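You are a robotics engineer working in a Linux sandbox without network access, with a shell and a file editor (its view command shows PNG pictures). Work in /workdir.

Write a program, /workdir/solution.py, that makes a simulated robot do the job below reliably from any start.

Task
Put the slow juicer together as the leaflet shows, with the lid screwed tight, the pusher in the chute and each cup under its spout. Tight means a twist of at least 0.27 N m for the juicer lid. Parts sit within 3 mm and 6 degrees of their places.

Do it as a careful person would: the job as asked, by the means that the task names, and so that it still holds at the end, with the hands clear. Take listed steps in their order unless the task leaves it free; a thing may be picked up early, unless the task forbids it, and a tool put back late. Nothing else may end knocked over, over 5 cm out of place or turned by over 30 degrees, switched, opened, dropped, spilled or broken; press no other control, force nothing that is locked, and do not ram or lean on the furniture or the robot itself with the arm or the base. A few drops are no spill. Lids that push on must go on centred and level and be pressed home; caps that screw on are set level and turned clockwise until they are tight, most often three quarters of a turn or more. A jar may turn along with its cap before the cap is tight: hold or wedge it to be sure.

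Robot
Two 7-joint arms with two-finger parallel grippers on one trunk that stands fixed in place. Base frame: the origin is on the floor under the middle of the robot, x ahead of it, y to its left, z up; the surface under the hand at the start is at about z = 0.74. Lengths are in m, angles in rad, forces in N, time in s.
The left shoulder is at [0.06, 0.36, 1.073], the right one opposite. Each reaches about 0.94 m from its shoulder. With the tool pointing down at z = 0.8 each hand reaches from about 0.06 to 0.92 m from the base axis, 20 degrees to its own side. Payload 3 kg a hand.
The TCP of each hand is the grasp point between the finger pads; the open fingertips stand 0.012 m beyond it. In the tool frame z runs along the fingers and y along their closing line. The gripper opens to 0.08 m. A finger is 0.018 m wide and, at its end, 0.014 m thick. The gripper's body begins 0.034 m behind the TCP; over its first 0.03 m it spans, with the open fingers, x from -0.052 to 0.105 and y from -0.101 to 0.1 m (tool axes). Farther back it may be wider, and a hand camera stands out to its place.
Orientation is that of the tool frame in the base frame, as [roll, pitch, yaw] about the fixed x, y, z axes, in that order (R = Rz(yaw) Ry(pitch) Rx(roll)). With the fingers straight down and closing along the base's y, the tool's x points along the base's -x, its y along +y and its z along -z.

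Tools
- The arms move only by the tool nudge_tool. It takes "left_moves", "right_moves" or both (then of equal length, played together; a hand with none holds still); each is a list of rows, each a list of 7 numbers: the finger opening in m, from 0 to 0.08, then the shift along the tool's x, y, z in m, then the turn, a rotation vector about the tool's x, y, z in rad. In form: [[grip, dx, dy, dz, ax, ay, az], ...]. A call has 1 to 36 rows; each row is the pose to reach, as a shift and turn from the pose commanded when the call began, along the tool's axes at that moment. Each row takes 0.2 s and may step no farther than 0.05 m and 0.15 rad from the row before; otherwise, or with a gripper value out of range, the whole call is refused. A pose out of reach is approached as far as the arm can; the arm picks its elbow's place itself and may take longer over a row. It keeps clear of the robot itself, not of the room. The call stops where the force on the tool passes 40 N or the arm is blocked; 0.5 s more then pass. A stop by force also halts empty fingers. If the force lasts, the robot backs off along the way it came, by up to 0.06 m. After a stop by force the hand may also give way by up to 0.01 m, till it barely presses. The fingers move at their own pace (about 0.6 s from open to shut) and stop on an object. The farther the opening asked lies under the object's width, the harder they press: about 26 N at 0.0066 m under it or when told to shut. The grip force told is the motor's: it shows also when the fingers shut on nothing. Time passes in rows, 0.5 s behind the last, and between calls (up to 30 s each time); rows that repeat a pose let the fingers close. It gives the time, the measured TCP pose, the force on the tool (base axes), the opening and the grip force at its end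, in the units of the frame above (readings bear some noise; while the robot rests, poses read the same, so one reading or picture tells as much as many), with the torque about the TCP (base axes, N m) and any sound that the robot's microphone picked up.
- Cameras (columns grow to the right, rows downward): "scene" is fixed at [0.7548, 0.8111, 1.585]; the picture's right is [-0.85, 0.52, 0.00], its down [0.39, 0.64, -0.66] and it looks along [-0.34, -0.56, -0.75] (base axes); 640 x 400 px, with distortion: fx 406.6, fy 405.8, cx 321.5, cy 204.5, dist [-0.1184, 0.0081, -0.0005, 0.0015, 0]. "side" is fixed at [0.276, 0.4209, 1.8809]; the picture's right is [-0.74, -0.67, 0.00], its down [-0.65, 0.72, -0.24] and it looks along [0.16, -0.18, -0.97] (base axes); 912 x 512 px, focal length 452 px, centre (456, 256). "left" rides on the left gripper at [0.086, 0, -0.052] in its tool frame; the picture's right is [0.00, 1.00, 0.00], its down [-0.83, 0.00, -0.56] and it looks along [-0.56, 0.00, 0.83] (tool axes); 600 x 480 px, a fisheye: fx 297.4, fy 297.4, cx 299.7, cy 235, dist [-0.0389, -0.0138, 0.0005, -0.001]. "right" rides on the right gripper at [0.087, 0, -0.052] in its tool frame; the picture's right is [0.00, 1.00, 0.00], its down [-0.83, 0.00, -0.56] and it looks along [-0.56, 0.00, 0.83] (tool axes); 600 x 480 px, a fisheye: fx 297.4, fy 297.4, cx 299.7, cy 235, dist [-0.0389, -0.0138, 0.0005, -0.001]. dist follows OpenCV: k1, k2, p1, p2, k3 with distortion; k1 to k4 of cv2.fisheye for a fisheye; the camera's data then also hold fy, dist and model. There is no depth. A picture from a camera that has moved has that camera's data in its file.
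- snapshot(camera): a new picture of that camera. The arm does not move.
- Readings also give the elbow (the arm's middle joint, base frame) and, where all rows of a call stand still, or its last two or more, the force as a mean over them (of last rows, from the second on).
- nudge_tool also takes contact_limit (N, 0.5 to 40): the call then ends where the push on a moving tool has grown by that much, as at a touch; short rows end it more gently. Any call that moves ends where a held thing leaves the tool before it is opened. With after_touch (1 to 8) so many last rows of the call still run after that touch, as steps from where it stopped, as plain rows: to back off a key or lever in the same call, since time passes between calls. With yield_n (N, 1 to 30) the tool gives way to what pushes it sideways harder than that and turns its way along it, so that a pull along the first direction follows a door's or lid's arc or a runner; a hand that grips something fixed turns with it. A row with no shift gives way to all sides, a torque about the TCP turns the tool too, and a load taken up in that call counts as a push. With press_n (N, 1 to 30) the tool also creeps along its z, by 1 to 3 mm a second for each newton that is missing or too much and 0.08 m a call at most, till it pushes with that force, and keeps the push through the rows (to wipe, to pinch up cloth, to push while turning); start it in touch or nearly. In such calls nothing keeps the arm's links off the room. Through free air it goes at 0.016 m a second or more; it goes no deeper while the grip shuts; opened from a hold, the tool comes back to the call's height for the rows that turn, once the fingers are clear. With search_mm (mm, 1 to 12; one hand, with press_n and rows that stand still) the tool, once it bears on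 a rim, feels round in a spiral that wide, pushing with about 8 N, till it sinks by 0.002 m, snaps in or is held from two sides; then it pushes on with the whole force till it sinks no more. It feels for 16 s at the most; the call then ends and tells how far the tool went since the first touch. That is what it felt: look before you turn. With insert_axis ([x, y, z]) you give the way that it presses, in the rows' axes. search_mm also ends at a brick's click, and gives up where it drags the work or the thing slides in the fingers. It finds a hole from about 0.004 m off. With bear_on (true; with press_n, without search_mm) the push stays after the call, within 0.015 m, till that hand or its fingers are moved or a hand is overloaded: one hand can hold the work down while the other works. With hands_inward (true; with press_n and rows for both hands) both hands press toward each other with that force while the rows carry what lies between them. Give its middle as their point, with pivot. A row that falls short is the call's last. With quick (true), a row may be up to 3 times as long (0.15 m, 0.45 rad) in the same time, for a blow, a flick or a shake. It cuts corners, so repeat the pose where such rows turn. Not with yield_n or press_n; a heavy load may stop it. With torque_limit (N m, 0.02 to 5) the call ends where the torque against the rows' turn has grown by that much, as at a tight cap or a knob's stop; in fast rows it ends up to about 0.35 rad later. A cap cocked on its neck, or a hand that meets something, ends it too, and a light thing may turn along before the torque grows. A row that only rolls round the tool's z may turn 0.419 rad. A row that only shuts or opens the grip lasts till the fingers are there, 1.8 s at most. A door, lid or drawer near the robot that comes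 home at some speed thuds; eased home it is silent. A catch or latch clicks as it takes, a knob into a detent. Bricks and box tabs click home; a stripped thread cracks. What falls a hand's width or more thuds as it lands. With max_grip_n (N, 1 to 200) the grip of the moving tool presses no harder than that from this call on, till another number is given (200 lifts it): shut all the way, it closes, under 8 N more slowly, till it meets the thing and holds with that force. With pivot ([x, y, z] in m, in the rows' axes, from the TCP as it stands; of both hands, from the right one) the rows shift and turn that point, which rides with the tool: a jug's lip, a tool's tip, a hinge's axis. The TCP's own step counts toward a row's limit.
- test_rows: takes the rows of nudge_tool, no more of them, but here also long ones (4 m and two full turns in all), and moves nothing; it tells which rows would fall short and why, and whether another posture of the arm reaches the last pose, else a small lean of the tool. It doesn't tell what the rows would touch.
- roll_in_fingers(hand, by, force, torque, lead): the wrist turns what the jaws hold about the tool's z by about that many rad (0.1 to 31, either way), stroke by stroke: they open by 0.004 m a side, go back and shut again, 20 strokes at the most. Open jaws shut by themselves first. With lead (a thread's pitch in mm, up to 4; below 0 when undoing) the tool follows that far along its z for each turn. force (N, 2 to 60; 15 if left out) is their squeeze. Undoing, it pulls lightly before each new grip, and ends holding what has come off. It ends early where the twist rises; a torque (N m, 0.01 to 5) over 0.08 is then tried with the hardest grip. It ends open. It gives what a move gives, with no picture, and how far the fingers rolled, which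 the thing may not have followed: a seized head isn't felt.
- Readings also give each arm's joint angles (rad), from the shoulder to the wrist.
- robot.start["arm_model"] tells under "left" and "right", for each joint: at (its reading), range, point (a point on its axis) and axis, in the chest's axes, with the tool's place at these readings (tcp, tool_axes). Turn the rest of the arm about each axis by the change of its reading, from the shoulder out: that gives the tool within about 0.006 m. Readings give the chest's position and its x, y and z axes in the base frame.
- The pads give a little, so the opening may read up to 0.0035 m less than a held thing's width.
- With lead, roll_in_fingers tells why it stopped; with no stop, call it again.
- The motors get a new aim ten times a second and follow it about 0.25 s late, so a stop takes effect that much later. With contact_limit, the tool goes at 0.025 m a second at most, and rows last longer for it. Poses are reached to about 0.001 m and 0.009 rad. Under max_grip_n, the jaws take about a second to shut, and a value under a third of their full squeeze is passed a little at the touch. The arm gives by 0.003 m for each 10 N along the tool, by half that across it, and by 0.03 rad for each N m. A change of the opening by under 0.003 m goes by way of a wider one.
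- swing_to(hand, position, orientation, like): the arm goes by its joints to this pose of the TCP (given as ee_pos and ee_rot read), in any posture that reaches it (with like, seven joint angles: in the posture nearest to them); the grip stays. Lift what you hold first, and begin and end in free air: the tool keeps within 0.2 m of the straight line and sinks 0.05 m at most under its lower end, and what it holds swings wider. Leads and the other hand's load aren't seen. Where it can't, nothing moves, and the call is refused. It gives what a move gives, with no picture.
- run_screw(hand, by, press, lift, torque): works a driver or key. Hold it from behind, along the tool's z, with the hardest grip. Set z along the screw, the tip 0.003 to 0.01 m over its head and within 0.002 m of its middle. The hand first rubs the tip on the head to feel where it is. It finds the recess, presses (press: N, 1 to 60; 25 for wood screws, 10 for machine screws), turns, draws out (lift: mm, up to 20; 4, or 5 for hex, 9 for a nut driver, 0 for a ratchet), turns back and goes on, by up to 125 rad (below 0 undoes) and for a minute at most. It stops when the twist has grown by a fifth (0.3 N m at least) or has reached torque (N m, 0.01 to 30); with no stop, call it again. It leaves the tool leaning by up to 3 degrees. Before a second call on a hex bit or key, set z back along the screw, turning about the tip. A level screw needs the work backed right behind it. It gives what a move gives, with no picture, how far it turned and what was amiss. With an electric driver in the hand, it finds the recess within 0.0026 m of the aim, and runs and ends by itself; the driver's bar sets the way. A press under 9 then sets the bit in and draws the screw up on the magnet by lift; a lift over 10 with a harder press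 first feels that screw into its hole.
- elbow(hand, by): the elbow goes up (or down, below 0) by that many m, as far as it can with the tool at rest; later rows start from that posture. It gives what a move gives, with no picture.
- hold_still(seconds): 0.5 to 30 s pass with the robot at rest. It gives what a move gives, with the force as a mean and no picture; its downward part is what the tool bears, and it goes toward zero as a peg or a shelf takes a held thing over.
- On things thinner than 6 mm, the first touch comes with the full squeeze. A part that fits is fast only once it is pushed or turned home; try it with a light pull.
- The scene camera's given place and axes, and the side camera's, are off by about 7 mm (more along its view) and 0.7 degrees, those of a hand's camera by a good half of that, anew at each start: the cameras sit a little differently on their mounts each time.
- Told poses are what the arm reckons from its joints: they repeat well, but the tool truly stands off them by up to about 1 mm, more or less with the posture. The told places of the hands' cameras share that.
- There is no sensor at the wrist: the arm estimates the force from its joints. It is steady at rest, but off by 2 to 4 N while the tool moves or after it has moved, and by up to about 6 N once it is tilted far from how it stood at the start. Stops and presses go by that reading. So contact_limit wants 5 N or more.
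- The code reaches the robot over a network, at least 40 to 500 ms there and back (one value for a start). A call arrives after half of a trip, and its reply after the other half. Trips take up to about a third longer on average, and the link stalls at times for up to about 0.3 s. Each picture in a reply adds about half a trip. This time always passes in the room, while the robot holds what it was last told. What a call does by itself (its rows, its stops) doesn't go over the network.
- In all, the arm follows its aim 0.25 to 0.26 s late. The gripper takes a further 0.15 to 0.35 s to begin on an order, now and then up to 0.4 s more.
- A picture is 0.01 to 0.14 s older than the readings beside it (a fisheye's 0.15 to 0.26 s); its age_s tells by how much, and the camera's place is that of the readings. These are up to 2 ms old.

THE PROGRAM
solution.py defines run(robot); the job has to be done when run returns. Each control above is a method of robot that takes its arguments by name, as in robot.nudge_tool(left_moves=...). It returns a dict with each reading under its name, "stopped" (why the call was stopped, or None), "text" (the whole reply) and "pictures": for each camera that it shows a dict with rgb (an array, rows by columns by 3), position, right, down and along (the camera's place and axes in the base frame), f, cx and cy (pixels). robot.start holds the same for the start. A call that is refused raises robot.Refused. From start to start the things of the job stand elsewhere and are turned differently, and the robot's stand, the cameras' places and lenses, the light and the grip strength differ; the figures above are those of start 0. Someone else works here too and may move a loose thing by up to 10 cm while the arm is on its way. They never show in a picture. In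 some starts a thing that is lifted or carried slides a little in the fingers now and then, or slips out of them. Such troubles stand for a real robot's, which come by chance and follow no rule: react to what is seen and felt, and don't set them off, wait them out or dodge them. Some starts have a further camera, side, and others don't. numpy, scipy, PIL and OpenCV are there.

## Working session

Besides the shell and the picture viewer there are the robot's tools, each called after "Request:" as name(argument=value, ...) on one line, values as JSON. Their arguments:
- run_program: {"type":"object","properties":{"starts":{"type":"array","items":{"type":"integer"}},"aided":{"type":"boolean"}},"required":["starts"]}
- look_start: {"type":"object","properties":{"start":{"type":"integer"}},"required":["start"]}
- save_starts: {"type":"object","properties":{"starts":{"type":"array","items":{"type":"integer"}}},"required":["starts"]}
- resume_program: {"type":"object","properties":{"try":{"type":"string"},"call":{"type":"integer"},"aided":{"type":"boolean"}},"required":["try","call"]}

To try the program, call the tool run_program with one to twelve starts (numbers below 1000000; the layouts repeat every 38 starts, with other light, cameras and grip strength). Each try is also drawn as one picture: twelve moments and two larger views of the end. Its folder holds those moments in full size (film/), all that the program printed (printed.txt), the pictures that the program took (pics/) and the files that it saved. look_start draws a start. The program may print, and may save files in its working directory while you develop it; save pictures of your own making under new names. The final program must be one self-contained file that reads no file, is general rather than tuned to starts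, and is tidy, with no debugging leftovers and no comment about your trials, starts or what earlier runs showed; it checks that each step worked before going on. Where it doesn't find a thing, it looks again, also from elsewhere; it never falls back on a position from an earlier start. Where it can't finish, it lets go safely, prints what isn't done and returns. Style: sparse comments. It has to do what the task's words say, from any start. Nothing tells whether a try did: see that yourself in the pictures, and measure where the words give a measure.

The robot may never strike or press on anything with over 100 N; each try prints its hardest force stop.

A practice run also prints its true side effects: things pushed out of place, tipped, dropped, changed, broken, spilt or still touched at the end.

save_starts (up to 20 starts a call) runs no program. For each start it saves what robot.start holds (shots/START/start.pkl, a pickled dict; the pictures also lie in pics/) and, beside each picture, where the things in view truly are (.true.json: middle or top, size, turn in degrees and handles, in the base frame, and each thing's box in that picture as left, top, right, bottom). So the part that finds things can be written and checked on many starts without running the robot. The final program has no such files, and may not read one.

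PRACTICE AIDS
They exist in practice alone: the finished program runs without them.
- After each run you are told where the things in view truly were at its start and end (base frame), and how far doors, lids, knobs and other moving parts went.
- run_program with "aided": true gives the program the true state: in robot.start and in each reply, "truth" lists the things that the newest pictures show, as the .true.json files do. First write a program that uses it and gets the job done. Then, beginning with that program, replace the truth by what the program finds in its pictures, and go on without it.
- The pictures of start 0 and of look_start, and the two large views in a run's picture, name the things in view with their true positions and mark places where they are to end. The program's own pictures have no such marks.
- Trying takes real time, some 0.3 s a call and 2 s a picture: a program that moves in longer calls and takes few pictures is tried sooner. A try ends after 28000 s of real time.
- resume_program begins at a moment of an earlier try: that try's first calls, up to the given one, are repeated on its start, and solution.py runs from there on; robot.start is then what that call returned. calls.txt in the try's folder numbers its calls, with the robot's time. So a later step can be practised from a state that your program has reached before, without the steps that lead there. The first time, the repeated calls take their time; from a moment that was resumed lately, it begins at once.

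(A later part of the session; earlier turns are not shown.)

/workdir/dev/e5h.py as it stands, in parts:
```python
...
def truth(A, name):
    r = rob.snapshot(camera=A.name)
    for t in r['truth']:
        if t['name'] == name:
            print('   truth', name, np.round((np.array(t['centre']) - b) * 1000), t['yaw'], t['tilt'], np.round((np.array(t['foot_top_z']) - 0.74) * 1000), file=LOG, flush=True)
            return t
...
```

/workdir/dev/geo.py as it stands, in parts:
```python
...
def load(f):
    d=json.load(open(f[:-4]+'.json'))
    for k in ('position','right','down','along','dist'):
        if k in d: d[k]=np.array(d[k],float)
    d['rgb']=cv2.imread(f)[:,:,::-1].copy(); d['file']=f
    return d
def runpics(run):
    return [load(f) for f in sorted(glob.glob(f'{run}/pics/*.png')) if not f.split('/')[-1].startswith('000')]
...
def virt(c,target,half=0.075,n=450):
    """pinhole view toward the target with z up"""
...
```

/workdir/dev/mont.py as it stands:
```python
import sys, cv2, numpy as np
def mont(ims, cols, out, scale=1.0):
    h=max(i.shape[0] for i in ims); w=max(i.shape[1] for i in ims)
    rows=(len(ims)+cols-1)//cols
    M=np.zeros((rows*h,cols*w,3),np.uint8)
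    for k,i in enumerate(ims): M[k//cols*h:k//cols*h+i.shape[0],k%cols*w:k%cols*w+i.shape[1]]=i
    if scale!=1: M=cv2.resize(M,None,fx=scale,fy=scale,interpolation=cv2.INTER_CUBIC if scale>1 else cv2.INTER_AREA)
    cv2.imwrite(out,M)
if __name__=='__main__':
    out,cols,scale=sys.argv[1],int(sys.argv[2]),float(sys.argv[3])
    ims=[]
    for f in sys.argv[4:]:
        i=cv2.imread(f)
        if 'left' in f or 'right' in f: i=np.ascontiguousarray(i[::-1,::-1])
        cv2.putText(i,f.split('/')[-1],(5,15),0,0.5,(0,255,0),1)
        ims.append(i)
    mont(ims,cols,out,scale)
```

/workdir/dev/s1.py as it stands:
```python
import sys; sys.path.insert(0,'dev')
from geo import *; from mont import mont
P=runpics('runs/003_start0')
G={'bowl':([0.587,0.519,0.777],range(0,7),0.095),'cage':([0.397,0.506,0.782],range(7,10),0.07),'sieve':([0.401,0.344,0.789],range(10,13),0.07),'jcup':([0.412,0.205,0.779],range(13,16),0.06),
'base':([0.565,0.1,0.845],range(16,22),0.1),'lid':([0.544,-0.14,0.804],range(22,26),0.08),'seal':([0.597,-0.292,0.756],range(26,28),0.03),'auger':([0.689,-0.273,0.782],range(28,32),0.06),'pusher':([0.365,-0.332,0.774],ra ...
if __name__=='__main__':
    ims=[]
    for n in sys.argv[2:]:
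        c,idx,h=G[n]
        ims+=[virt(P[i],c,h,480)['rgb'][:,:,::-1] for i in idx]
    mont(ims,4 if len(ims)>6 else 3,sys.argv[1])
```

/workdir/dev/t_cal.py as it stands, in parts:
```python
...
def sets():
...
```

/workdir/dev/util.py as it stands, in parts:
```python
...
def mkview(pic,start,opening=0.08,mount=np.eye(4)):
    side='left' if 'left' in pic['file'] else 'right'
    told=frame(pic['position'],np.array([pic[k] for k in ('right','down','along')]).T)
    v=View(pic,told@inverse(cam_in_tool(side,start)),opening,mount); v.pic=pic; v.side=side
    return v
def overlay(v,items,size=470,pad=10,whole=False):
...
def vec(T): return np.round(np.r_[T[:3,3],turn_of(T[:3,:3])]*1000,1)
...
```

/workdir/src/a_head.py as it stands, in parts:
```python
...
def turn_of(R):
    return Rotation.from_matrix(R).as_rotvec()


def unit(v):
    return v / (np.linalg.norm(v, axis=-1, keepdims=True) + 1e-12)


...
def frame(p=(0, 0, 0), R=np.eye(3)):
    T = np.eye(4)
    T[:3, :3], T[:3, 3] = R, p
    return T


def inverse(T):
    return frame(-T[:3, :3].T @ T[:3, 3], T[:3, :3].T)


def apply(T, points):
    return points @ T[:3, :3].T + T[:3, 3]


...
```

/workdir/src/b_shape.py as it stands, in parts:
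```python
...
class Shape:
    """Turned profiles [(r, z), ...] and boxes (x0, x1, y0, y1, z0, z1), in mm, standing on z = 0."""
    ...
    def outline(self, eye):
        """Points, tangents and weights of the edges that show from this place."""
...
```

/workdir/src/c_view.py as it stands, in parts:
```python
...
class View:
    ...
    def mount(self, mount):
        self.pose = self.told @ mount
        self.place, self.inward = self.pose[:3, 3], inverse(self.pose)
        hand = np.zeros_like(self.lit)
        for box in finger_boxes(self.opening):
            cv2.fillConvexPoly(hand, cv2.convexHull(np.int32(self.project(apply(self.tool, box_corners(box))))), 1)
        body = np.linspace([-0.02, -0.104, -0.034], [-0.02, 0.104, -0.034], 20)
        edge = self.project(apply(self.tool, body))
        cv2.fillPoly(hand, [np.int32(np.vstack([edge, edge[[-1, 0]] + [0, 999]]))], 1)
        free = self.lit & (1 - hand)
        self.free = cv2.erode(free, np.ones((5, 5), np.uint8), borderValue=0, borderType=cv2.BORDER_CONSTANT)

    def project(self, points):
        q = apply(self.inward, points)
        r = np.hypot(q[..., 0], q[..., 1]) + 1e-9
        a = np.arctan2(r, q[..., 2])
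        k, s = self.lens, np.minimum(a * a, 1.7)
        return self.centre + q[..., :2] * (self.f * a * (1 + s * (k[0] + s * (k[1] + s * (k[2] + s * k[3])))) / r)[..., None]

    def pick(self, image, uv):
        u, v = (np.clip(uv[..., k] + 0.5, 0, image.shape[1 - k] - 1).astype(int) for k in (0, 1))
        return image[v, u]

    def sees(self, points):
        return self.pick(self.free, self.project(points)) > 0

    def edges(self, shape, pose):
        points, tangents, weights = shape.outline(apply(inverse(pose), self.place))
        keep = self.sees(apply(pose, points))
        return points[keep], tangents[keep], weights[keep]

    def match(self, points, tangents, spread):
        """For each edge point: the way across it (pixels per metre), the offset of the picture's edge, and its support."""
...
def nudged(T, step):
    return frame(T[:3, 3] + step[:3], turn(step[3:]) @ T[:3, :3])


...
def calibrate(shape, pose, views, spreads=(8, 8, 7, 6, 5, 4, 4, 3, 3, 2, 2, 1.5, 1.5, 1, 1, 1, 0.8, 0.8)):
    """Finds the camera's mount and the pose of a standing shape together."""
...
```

View /workdir/v/a.png

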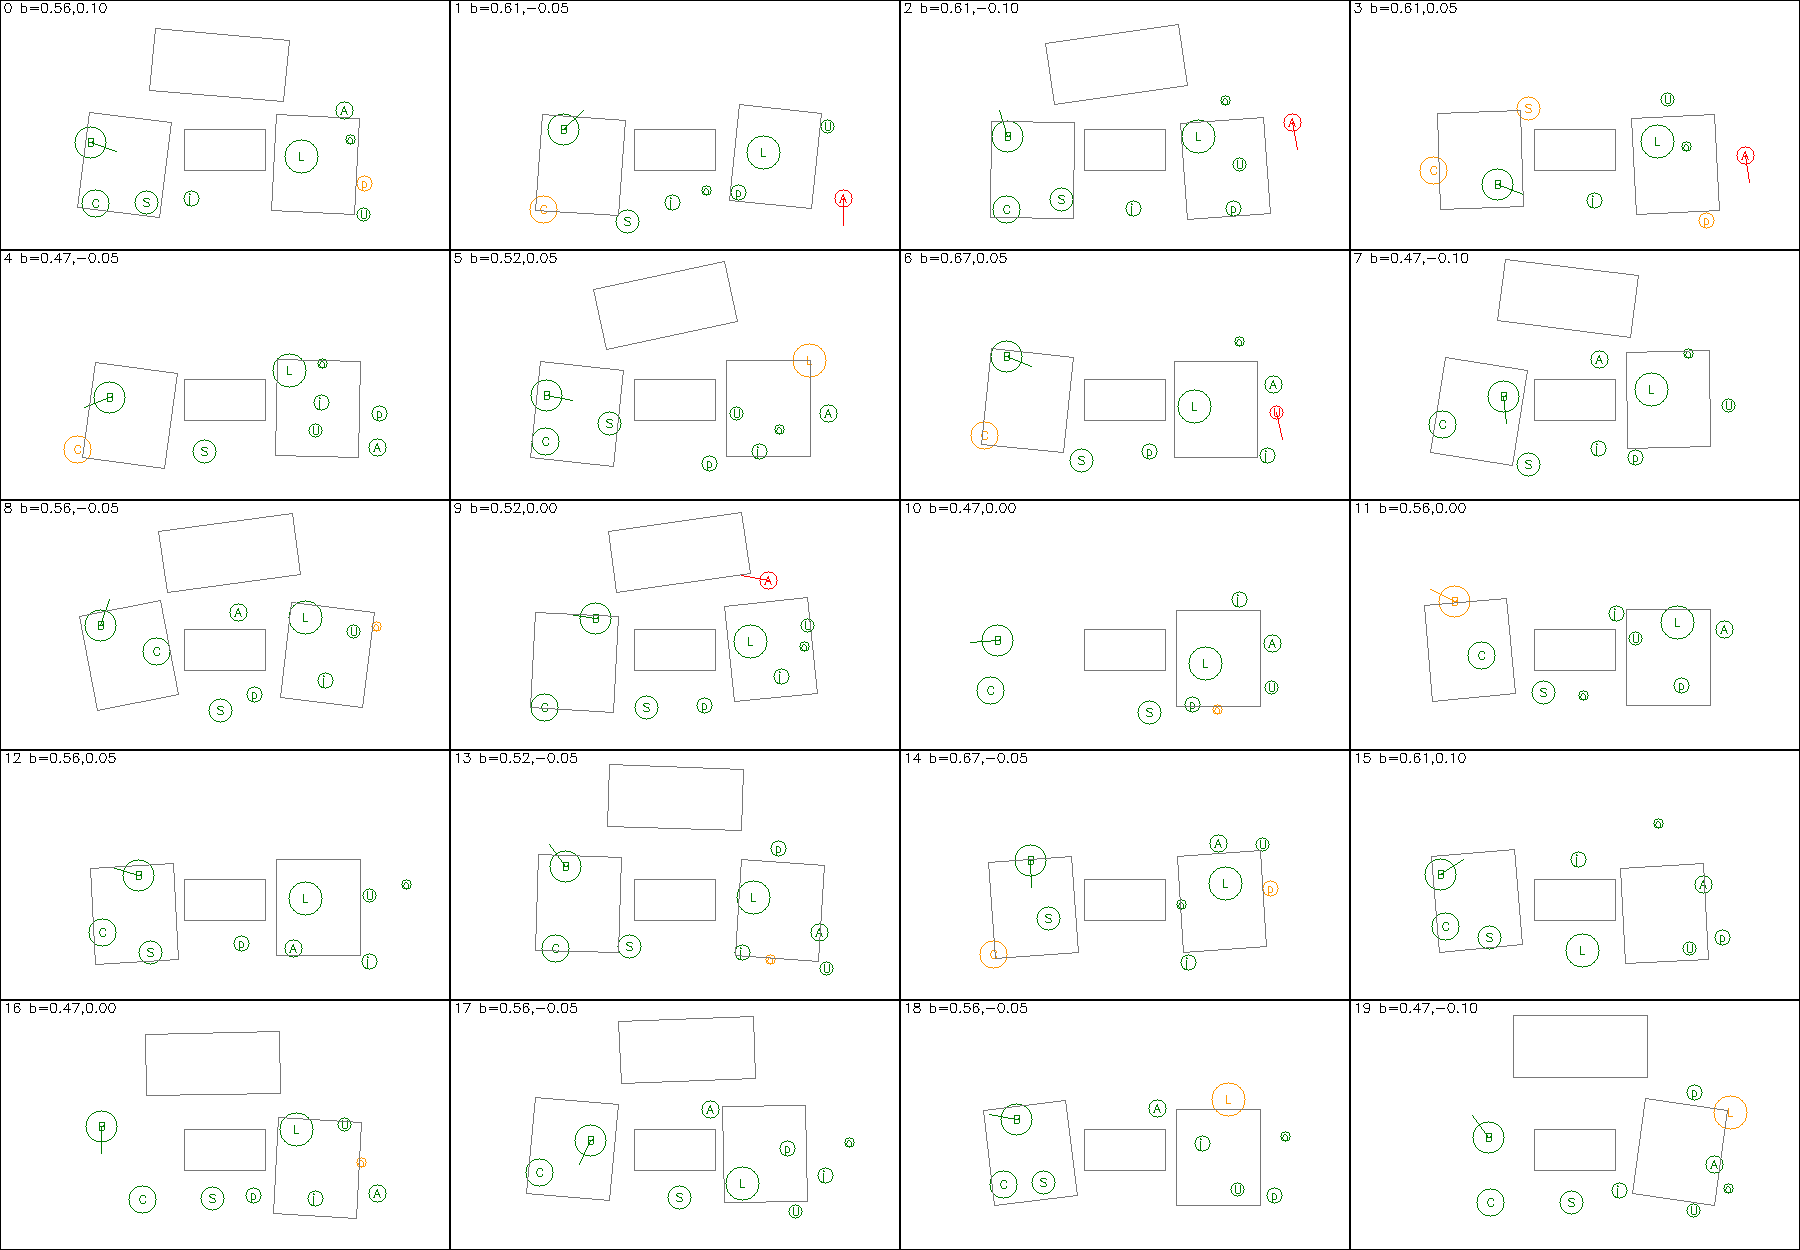

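```bash
cd /workdir; cat > dev/shapes.py <<'E'
from util import *
def mk(polys,p,boxes=(),rings=(),**k):
    ev=lambda v: eval(v,{},p) if isinstance(v,str) else v
    return Shape([[[ev(v) for v in q] for q in poly] for poly in polys],[[ev(v) for v in b] for b in boxes],[[ev(v) for v in b] for b in rings],**k)
M={
'base':(dict(polys=[[(0,'pz'),('B','pz'),('T','a'),('T','b'),('t','b'),('t','a'),('s','a'),('s','sz'),('s2',137),(0,137)]],boxes=[('-px','px','-py','py',0,'pz')],rings=[('cy','cr','cz'),('-cy','cr','cz')]),dict(pz=8,B=61,T=56,t=51.5,a=105,b=112,s=6.3,sz=133,s2=4,px=64,py=128,cy=94,cr=29.7,cz=8)),
'bowl':(dict(polys=[[('h',0),('R',0),('R',52),('r',52),('r','f'),('h','f')]],clear=True),dict(h=7.2,R=50,r=47,f=4)),
'jcup':(dict(polys=[[(0,0),('Rb',0),('R',78),('r',78),('rb','f'),(0,'f')]],clear=True),dict(R=28,r=25.5,Rb=27,rb=24.5,f=3)),
'pcup':(dict(polys=[[(0,0),('Rb',0),('R',78),('r',78),('rb','f'),(0,'f')]]),dict(R=28,r=25.5,Rb=27,rb=24.5,f=3)),
'cage':(dict(polys=[[('r','a'),('R','a'),('R',62),('r',62)],[('rb',0),('Rb',0),('Rb','b'),('rb','b')]]),dict(R=46,r=42,Rb=46,rb=42,a=52,b=7)),
'sieve':(dict(polys=[[(18,0),('Rb',0),('R2','a'),('R','a'),('R',76),('r',76),(27,3),(18,3)]]),dict(R=40.5,r=37.5,Rb=31,R2=39.5,a=62)),
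'seal':(dict(polys=[[('r',0),('R',0),('R',10),('r',10)]],pitch=1.5),dict(R=16,r=7.5)),
'lid':(dict(polys=[[('r','g'),('R','g'),('R','a'),('C','b'),('C',106),('c',106),('c','b2'),('r','a2')]],clear=True),dict(g=0.5,R=54.5,r=51,a=32,C=22.5,c=19.5,b=54,b2=52,a2=27)),
'pusher':(dict(polys=[[(0,0),('B0',0),('B','a'),('R','a'),('R','b'),('k','b2'),('K','c'),('K2',68),(0,68)]],pitch=2),dict(B0=18,B=18,a=41,R=24,b=45,b2=46,k=11,K=13,c=65,K2=11)),
'auger':(dict(polys=[[(0,0),('B',0),('R','a'),('R2','b'),('S','c'),('S',84),(0,84)]],pitch=2),dict(B=23,R=28,a=52,R2=24,b=59,S=9,c=63)),
}
NAMES={'base':'slow juicer base','bowl':'juicer bowl','jcup':'juice cup','pcup':'pulp cup','cage':'wiper cage','sieve':'sieve basket','seal':'shaft seal','lid':'juicer lid','pusher':'pusher','auger':'auger'}
def shape(n,p=None,**k): return mk(p=p or M[n][1],**{**M[n][0],**k})
E
cat > dev/joint.py <<'E'
from shapes import *
from t_cal import sets
from s1 import G
from scipy.spatial import cKDTree
SETS=sets(); S={n:shape(n) for n in M}; par={n:dict(M[n][1]) for n in M}
P3=runpics('runs/003_start0'); obs=[]; mounts=[]
for j,(st,side,b,V,T) in enumerate(SETS):
    pose,mount=calibrate(S['base'],frame(b),V[2:]); mounts.append(mount)
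    for v in V: v.mount(mount)
    if st==0: V+= [mkview(p,0,mount=mount) for p in P3 if side in p['file']]
    for n in M:
        t=T.get(NAMES[n])
        if t is None or t['tilt']>1: continue
        z=0.74 if t['foot_top_z'][0]<0.745 else 0.751
        p0=frame([*t['centre'][:2],z]); c=apply(p0,S[n].middle)
        W=[v for v in V if v.sees(c) and np.linalg.norm(v.place-c)<(0.45 if n=='base' else 0.36)]
        if n!='base':
            W=[v for v in W if np.linalg.norm(np.cross(unit(c-v.place),b+[0,0,.07]-v.place))>0.11 or np.linalg.norm(c-v.place)<np.linalg.norm(b+[0,0,.07]-v.place)]
        if len(W)>=2: obs.append(dict(n=n,j=j,W=W,pose=pose if n=='base' else p0,p0=p0))
print({n:sum(len(o['W']) for o in obs if o['n']==n) for n in M})
keys=[(n,k) for n in M for k in M[n][1]]; K=len(keys); N=K+6*len(SETS)+6*len(obs)
prior=np.r_[np.full(K,0.0015),np.tile([0.005]*3+[0.008]*3,len(SETS)),np.tile([0.001,0.001,0.0005,0.001,0.001,0.003],len(obs))]
for spread in (3,2.5,2,1.5,1.5,1.2,1,1,1,0.8,0.8,0.8):
    cur=np.r_[[(par[n][k]-M[n][1][k])*MM for n,k in keys],np.concatenate([vec(m)/1000 for m in mounts]),np.concatenate([np.r_[o['pose'][:3,3]-o['p0'][:3,3],turn_of(o['pose'][:3,:3])] for o in obs])]
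    H=np.diag(prior**-2.); g=-H@cur
    S={n:shape(n,par[n]) for n in M}; D={(n,k):shape(n,{**par[n],k:par[n][k]+0.002},clear=True) for n,k in keys}
    for i,o in enumerate(obs):
        n=o['n']; T=o['pose']; ks=[a for a,q in enumerate(keys) if q[0]==n]
        idx=np.r_[ks,K+6*o['j']+np.arange(6),K+6*len(SETS)+6*i+np.arange(6)]
        for v in o['W']:
            v.mount(mounts[o['j']]); pts,tan,w=v.edges(S[n],T)
            if not len(pts): continue
            X=apply(T,pts); ac,off,sup=v.match(X,tan@T[:3,:3].T,spread); eye=apply(inverse(T),v.place); J=[]
            for a in ks:
                Q=D[keys[a]].outline(eye)[0]; d,ii=cKDTree(Q).query(pts); dv=(Q[ii]-pts)/2e-6*(d<2e-5)[:,None]
                J.append((dv@T[:3,:3].T*ac).sum(1))
            R=v.told[:3,:3]
            J=np.c_[np.array(J).T,-ac@R,-np.cross(X-v.place,ac)@R,ac,np.cross(X-T[:3,3],ac)]
            Wt=J*(w*sup/(sup+.15)/(4+spread**2))[:,None]; H[np.ix_(idx,idx)]+=Wt.T@J; g[idx]+=Wt.T@off
    s=1.3*np.linalg.solve(H,g)
    for a,(n,k) in enumerate(keys): par[n][k]+=s[a]/MM
    mounts=[nudged(m,s[K+6*j:K+6*j+6]) for j,m in enumerate(mounts)]
    for i,o in enumerate(obs): o['pose']=nudged(o['pose'],s[K+6*len(SETS)+6*i:][:6])
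for n in M: print(n,{k:round(float(v),1) for k,v in par[n].items()})
for j,m in enumerate(mounts):
    print(SETS[j][:2],vec(m),' '.join('%s %s'%(o['n'],np.round((o['pose']-o['p0'])[:3,3]*1000,1)) for o in obs if o['j']==j))
pickle.dump((par,mounts),open('dev/joint.pkl','wb'))
S={n:shape(n,par[n]) for n in M}; ims=[]
for n in M:
    c=[(np.linalg.norm(v.place-o['pose'][:3,3]),id(v),v,o) for o in obs if o['n']==n and SETS[o['j']][0]==0 for v in o['W']]; c.sort()
    for _,_,v,o in c[:2]: ims.append(overlay(v,[(S[n],o['pose'])],size=380))
mont(ims,5,'v/a.png')
E
time python3 dev/joint.py
```

```text
{'base': 108, 'bowl': 12, 'jcup': 41, 'pcup': 36, 'cage': 11, 'sieve': 50, 'seal': 23, 'lid': 51, 'pusher': 8, 'auger': 8}
base {'pz': 5.3, 'B': 60.0, 'T': 54.9, 't': 50.9, 'a': 104.7, 'b': 112.9, 's': 6.4, 'sz': 133.6, 's2': 4.1, 'px': 63.5, 'py': 127.6, 'cy': 93.0, 'cr': 28.8, 'cz': 6.3}
bowl {'h': 7.6, 'R': 49.8, 'r': 49.8, 'f': 1.0}
jcup {'R': 28.0, 'r': 27.9, 'Rb': 26.8, 'rb': 27.0, 'f': 0.9}
pcup {'R': 27.9, 'r': 24.7, 'Rb': 27.1, 'rb': 27.7, 'f': 2.3}
cage {'R': 45.9, 'r': 41.8, 'Rb': 45.7, 'rb': 41.5, 'a': 51.8, 'b': 7.9}
sieve {'R': 40.3, 'r': 36.8, 'Rb': 28.6, 'R2': 40.3, 'a': 61.8}
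seal {'R': 15.8, 'r': 7.5}
lid {'g': 1.1, 'R': 51.3, 'r': 54.8, 'a': 42.6, 'C': 22.3, 'c': 22.1, 'b': 54.2, 'b2': 53.7, 'a2': 23.5}
pusher {'B0': 17.4, 'B': 18.2, 'a': 42.1, 'R': 23.8, 'b': 45.7, 'b2': 47.0, 'k': 11.0, 'K': 11.0, 'c': 67.4, 'K2': 10.6}
auger {'B': 21.2, 'R': 27.8, 'a': 56.3, 'R2': 23.9, 'b': 62.6, 'S': 8.7, 'c': 63.6}
(0, 'left') [ 0.2 -1.5 -3.3 -2.5  1.2  0.3] base [-1.5 -0.4  0.6] bowl [-0.8 -0.6 -0.5] jcup [-1.4 -0.3  0.1] cage [-1.6 -0.6 -0.3] sieve [-1.5  0.1 -0.3] lid [-1.1 -0.9  0.6]
(0, 'right') [  2.1   5.9   1.9 -10.2   1.2  -1.3] base [-0.7  0.4  1.1] jcup [-0.3  0.1  0.8] seal [-1.3  0.2  0. ] lid [-0.2 -0.7  0.3] pusher [-1.   0.3  0.4] auger [-1.4 -0.2 -0.5]
(1, 'left') [-3.5 -1.6 -9.4  1.6  7.7 -5.7] base [ 1.4 -0.7  0.7] jcup [ 1.5 -0.8 -0.6] pcup [ 2.1 -0.4 -0.1] sieve [ 1.5 -1.5 -0.5] seal [ 1.8 -0.9 -0.6]
(1, 'right') [ 4.5 -1.8 -2.1  1.7 -4.7 -0.9] base [ 1.1 -1.   0.8] jcup [ 1.1 -0.9 -0.1] pcup [ 1.1 -0.8  0.3] sieve [ 1.  -1.6 -0.3] seal [ 1.2 -1.  -0.2] lid [ 0.9 -2.4 -0. ]
(6, 'left') [-0.9 -2.4 -0.2 -7.6  4.  -2.4] base [-0.5 -1.2  0.8] pcup [-0.6 -1.1  0. ] sieve [-0.2 -1.2 -0.1] lid [-0.2 -1.8  0.2]
(6, 'right') [ 2.2  0.4  3.8 -2.7  1.5 -5.8] base [-1.  -1.2  1. ] pcup [-1.5 -0.8  0.3] sieve [-0.6 -0.7 -0.1] lid [-1.4 -2.1  0.2]
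(9, 'left') [-3.4 -0.4  7.  -0.2  6.3  4.7] base [-0.6 -1.   0.8] bowl [-0.2 -0.3  0. ] pcup [-0.9 -0.8  0.4] sieve [-0.8 -1.  -0. ] lid [-0.9 -1.2  0.7]
(9, 'right') [ 2.   0.3  4.1 -1.5 -6.6 -2.1] base [-1.  -0.7  0.8] jcup [-0.9 -0.6 -0. ] pcup [-1.2 -0.5  0.2] sieve [-1.3 -0.8 -0.4] lid [-0.9 -1.1 -0. ]
(10, 'left') [ 2.4  0.6 -1.1  4.4  1.8 -0.2] base [ 0.2 -1.1  0.7] sieve [ 0.4 -0.9 -0.1] lid [ 0.5 -0.7  0.3]
(10, 'right') [-3.4  0.3 -1.3  3.4 -0.7 -9.9] base [-1.  -0.2  1. ] pcup [-0.3 -0.4 -0.2] sieve [-0.5 -0.8 -0.2] lid [-0.  -0.7 -0.1]
(13, 'left') [-1.4 -2.8 -0.7 -8.  -1.1  2. ] base [1.1 0.8 0.7] cage [ 0.7  0.4 -0.5] sieve [ 1.4  1.1 -0.6] lid [1.5 0.2 0.4]
(13, 'right') [0.9 3.8 2.8 5.9 1.6 4.3] base [1.1 0.  0.5] jcup [ 1.5  0.3 -0.5] sieve [ 1.6  0.2 -0.6] lid [ 1.5 -0.9 -0.4]
real	1m15.630s
user	1m12.580s
sys	0m2.135s
```

View /workdir/v/a.png

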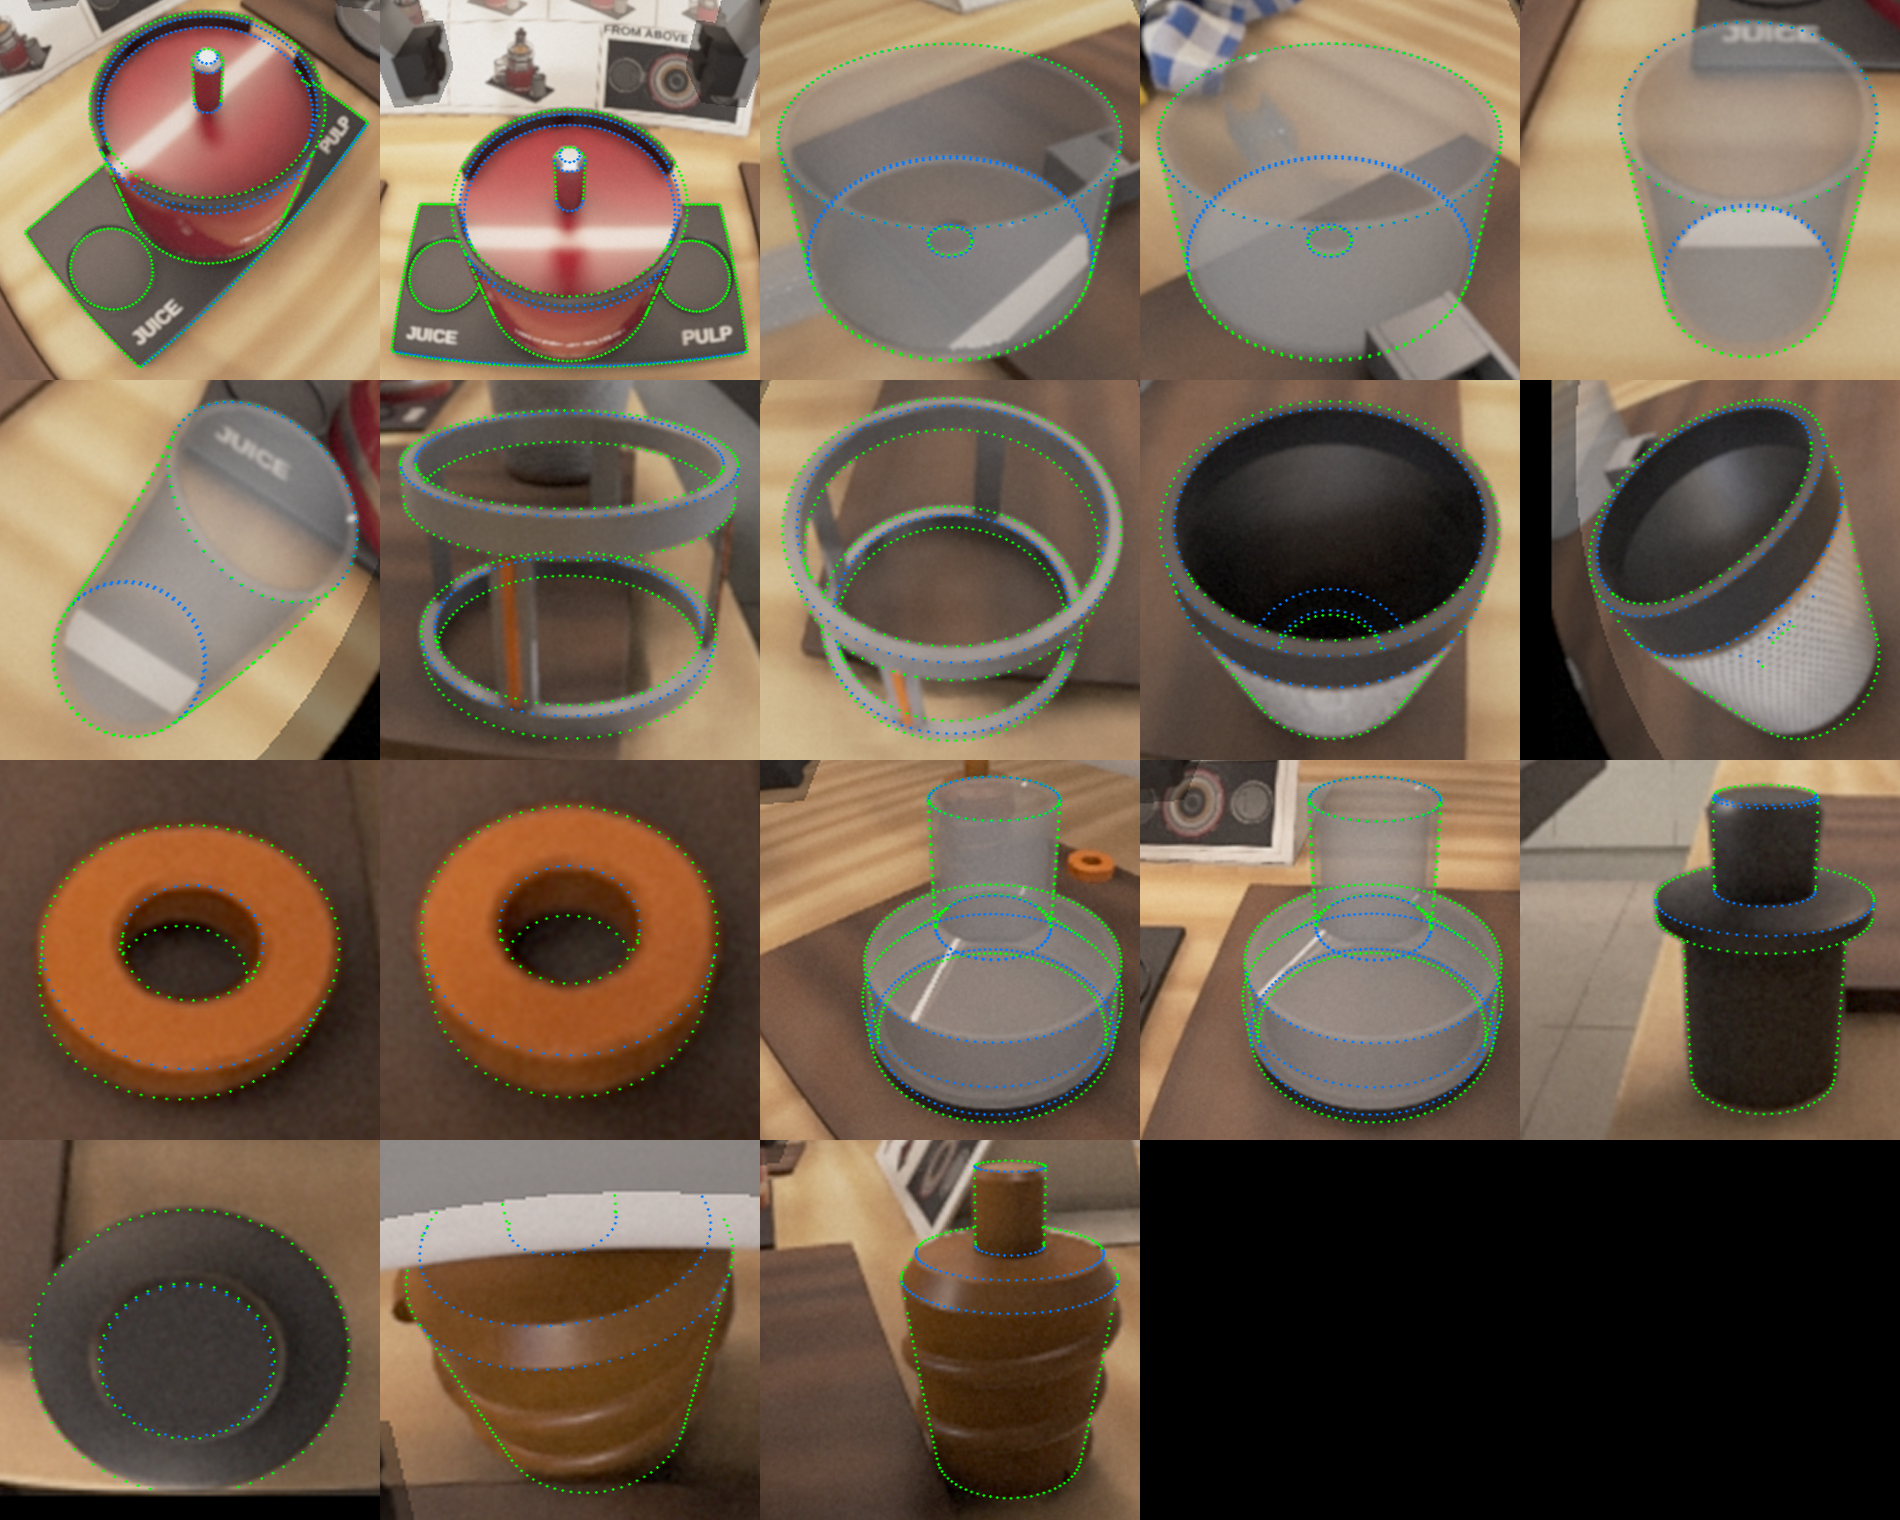

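```bash
cd /workdir; sed -i 's/np.linspace(\[-0.02, -0.104, -0.034\], \[-0.02, 0.104, -0.034\], 20)/np.linspace([0.024, -0.104, -0.034], [0.024, 0.104, -0.034], 20)/' src/c_view.py; python3 - <<'E'
import sys; sys.path.insert(0,'dev')
from s1 import *
ims=[]
def g(i): return (255*(i/255.)**0.75).astype(np.uint8)[:,:,::-1]
for n,h,sel in (('lid',0.072,(0,1,2,3)),('pusher',0.04,(0,1,2)),('bowl',0.092,(0,1,2,3,4))):
    c,idx,_=G[n]
    ims+=[g(virt(P[idx[i]],c,h,480)['rgb']) for i in sel]
mont(ims,4,'v/a.png')
E
```

```text
(no output)
```

View /workdir/v/a.png

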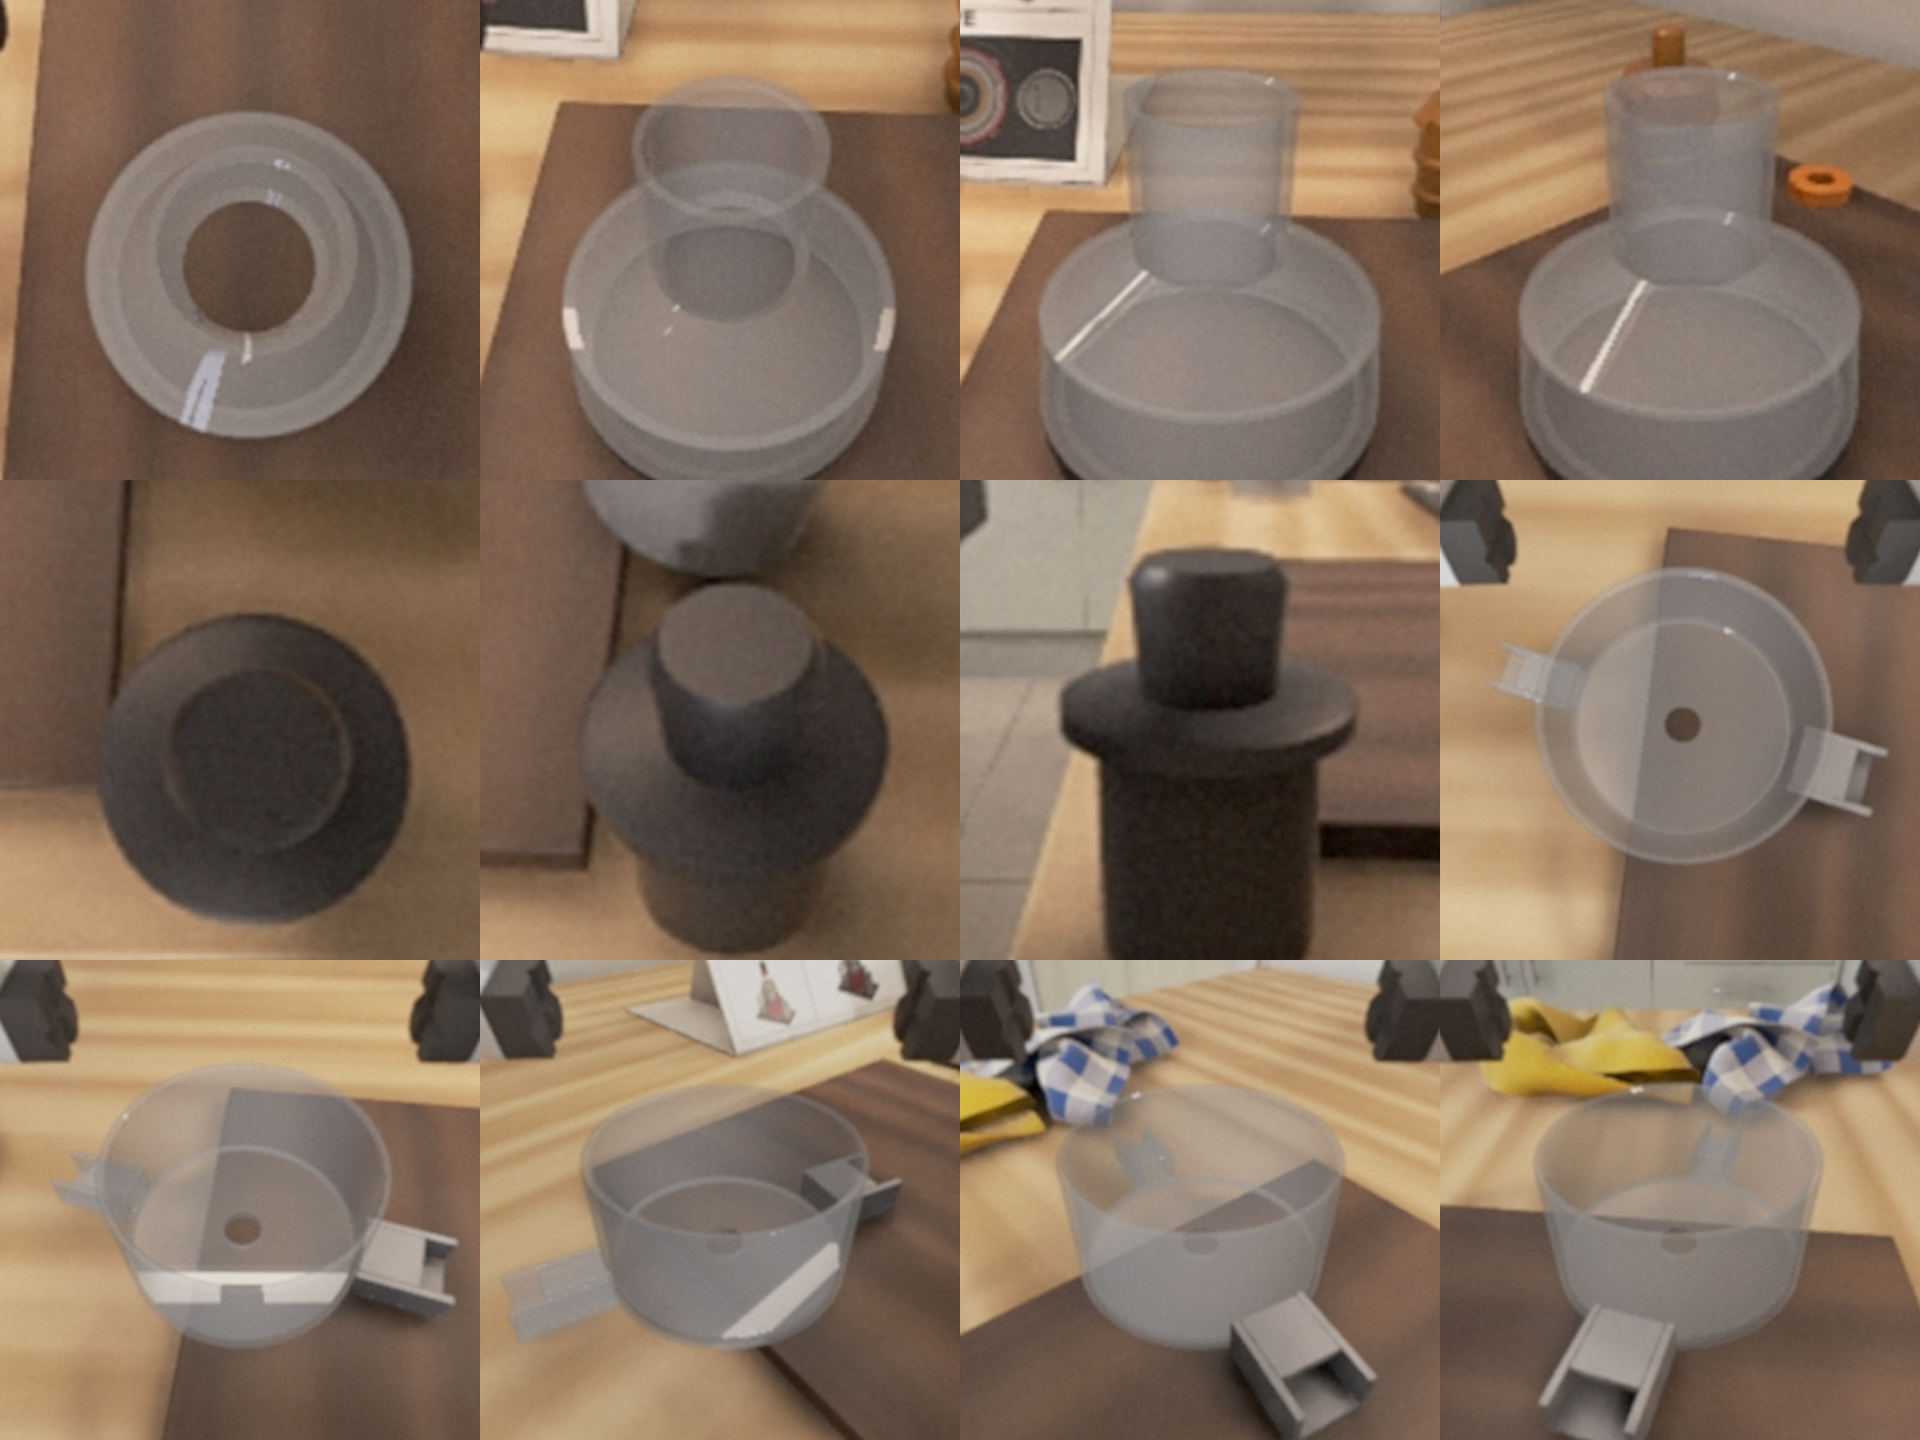

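```bash
cd /workdir; cat > dev/scan.py <<'E'
from shapes import *
from s1 import G
par,mounts=pickle.load(open('dev/joint.pkl','rb'))
P3=runpics('runs/003_start0'); ims=[]
for n,Rm,Hm in (('lid',62,112),('bowl',62,60),('jcup',36,84),('pusher',30,74),('auger',36,90),('base',68,142),('sieve',46,82)):
    V=[mkview(P3[i],0,mount=mounts[0 if 'left' in P3[i]['file'] else 1]) for i in G[n][1]]
    S=shape(n,par[n] if n!='lid' else None); z=0.751 if n in('lid','bowl','sieve') else 0.74
    T=fit(S,frame([G[n][0][0]-0.001,G[n][0][1],z]),V,spreads=(2,1.5,1,1),freedom=(.001,.001,.0001,.001,.001,.001)); print(n,vec(T))
    r,zz=np.meshgrid(np.arange(3,Rm,0.5),np.arange(-3,Hm,0.5)); a=np.linspace(0,2*np.pi,90,endpoint=False); tot=0
    for v in V:
        def pt(a): return apply(T,np.stack([r[...,None]*np.cos(a),r[...,None]*np.sin(a),zz[...,None]+0*a],-1)*MM)
        uv=v.project(pt(a)); t=unit(v.project(pt(a+0.001))-uv); sh=uv.shape[:3]; m=np.float32(uv.reshape(-1,90,2))
        gx,gy=[np.concatenate([cv2.remap(g,m[k:k+30000,:,0],m[k:k+30000,:,1],1) for k in range(0,len(m),30000)]).reshape(*sh,3) for g in v.slopes]
        s=np.linalg.norm(gy*t[...,:1]-gx*t[...,1:],axis=-1)-2*np.linalg.norm(gx*t[...,:1]+gy*t[...,1:],axis=-1); s=np.maximum(s,0)
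        tot=tot+(s/(s+0.02)*v.pick(v.free,uv)).mean(-1)
    tot/=len(V); im=cv2.applyColorMap(np.uint8(np.clip((tot/tot.max())**2,0,1)*255),cv2.COLORMAP_INFERNO)[::-1]
    im=cv2.resize(im,None,fx=2.5,fy=2.5,interpolation=cv2.INTER_NEAREST); cv2.putText(im,n,(3,12),0,0.5,(255,255,255))
    pk=(tot==cv2.dilate(tot,np.ones((5,5))))&(tot>0.55*tot.max()); print([(float(r[i,j]),float(zz[i,j]),round(float(tot[i,j]),2)) for i,j in zip(*np.nonzero(pk))])
    ims.append(im)
H=max(i.shape[0] for i in ims); cv2.imwrite('v/a.png',np.hstack([np.pad(i,((H-i.shape[0],0),(0,4),(0,0)),constant_values=255) for i in ims]))
E
python3 dev/scan.py
```

```text
lid [ 544.  -140.5  751.    -0.2   -0.6   -0. ]
[(55.5, 12.5, 0.43), (51.0, 43.0, 0.74), (19.0, 58.0, 0.45), (22.5, 106.0, 0.49)]
bowl [586.1 518.4 750.6   0.7   0.9   0. ]
[(49.0, -2.0, 0.45), (50.0, 1.0, 0.47), (7.5, 2.5, 0.46), (49.5, 51.5, 0.52)]
jcup [410.6 204.8 740.   -0.3   0.2   0. ]
[(26.0, -0.5, 0.42), (24.5, 3.5, 0.47), (25.0, 78.0, 0.47), (27.5, 78.5, 0.55), (24.5, 80.5, 0.43)]
pusher [ 363.9 -331.7  740.1   -0.     0.2   -0. ]
[(17.5, 1.0, 0.33), (24.0, 42.5, 0.52), (24.0, 46.0, 0.59), (23.0, 52.0, 0.37), (10.5, 68.0, 0.58)]
auger [ 687.4 -273.2  739.8   -0.1   -0.1   -0. ]
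[(29.0, 42.0, 0.34), (29.0, 43.5, 0.34), (30.0, 47.5, 0.29), (29.5, 50.5, 0.3), (27.5, 56.0, 0.46), (24.0, 62.0, 0.43), (26.5, 62.0, 0.32), (9.0, 63.0, 0.39), (9.0, 82.5, 0.44), (7.0, 84.0, 0.47)]
base [563.8  99.6 740.5  -0.4   0.2   0.6]
[(57.0, 93.0, 0.44), (53.5, 103.0, 0.73), (50.0, 107.5, 0.64), (55.5, 108.0, 0.63), (50.5, 113.0, 0.74), (54.5, 114.0, 0.61), (52.0, 116.0, 0.66), (6.5, 134.5, 0.71)]
sieve [399.4 344.  750.9  -0.1  -0.   -0. ]
[(40.0, 60.5, 0.53), (40.0, 75.0, 0.75), (37.0, 76.0, 0.87), (39.0, 78.0, 0.64)]
```

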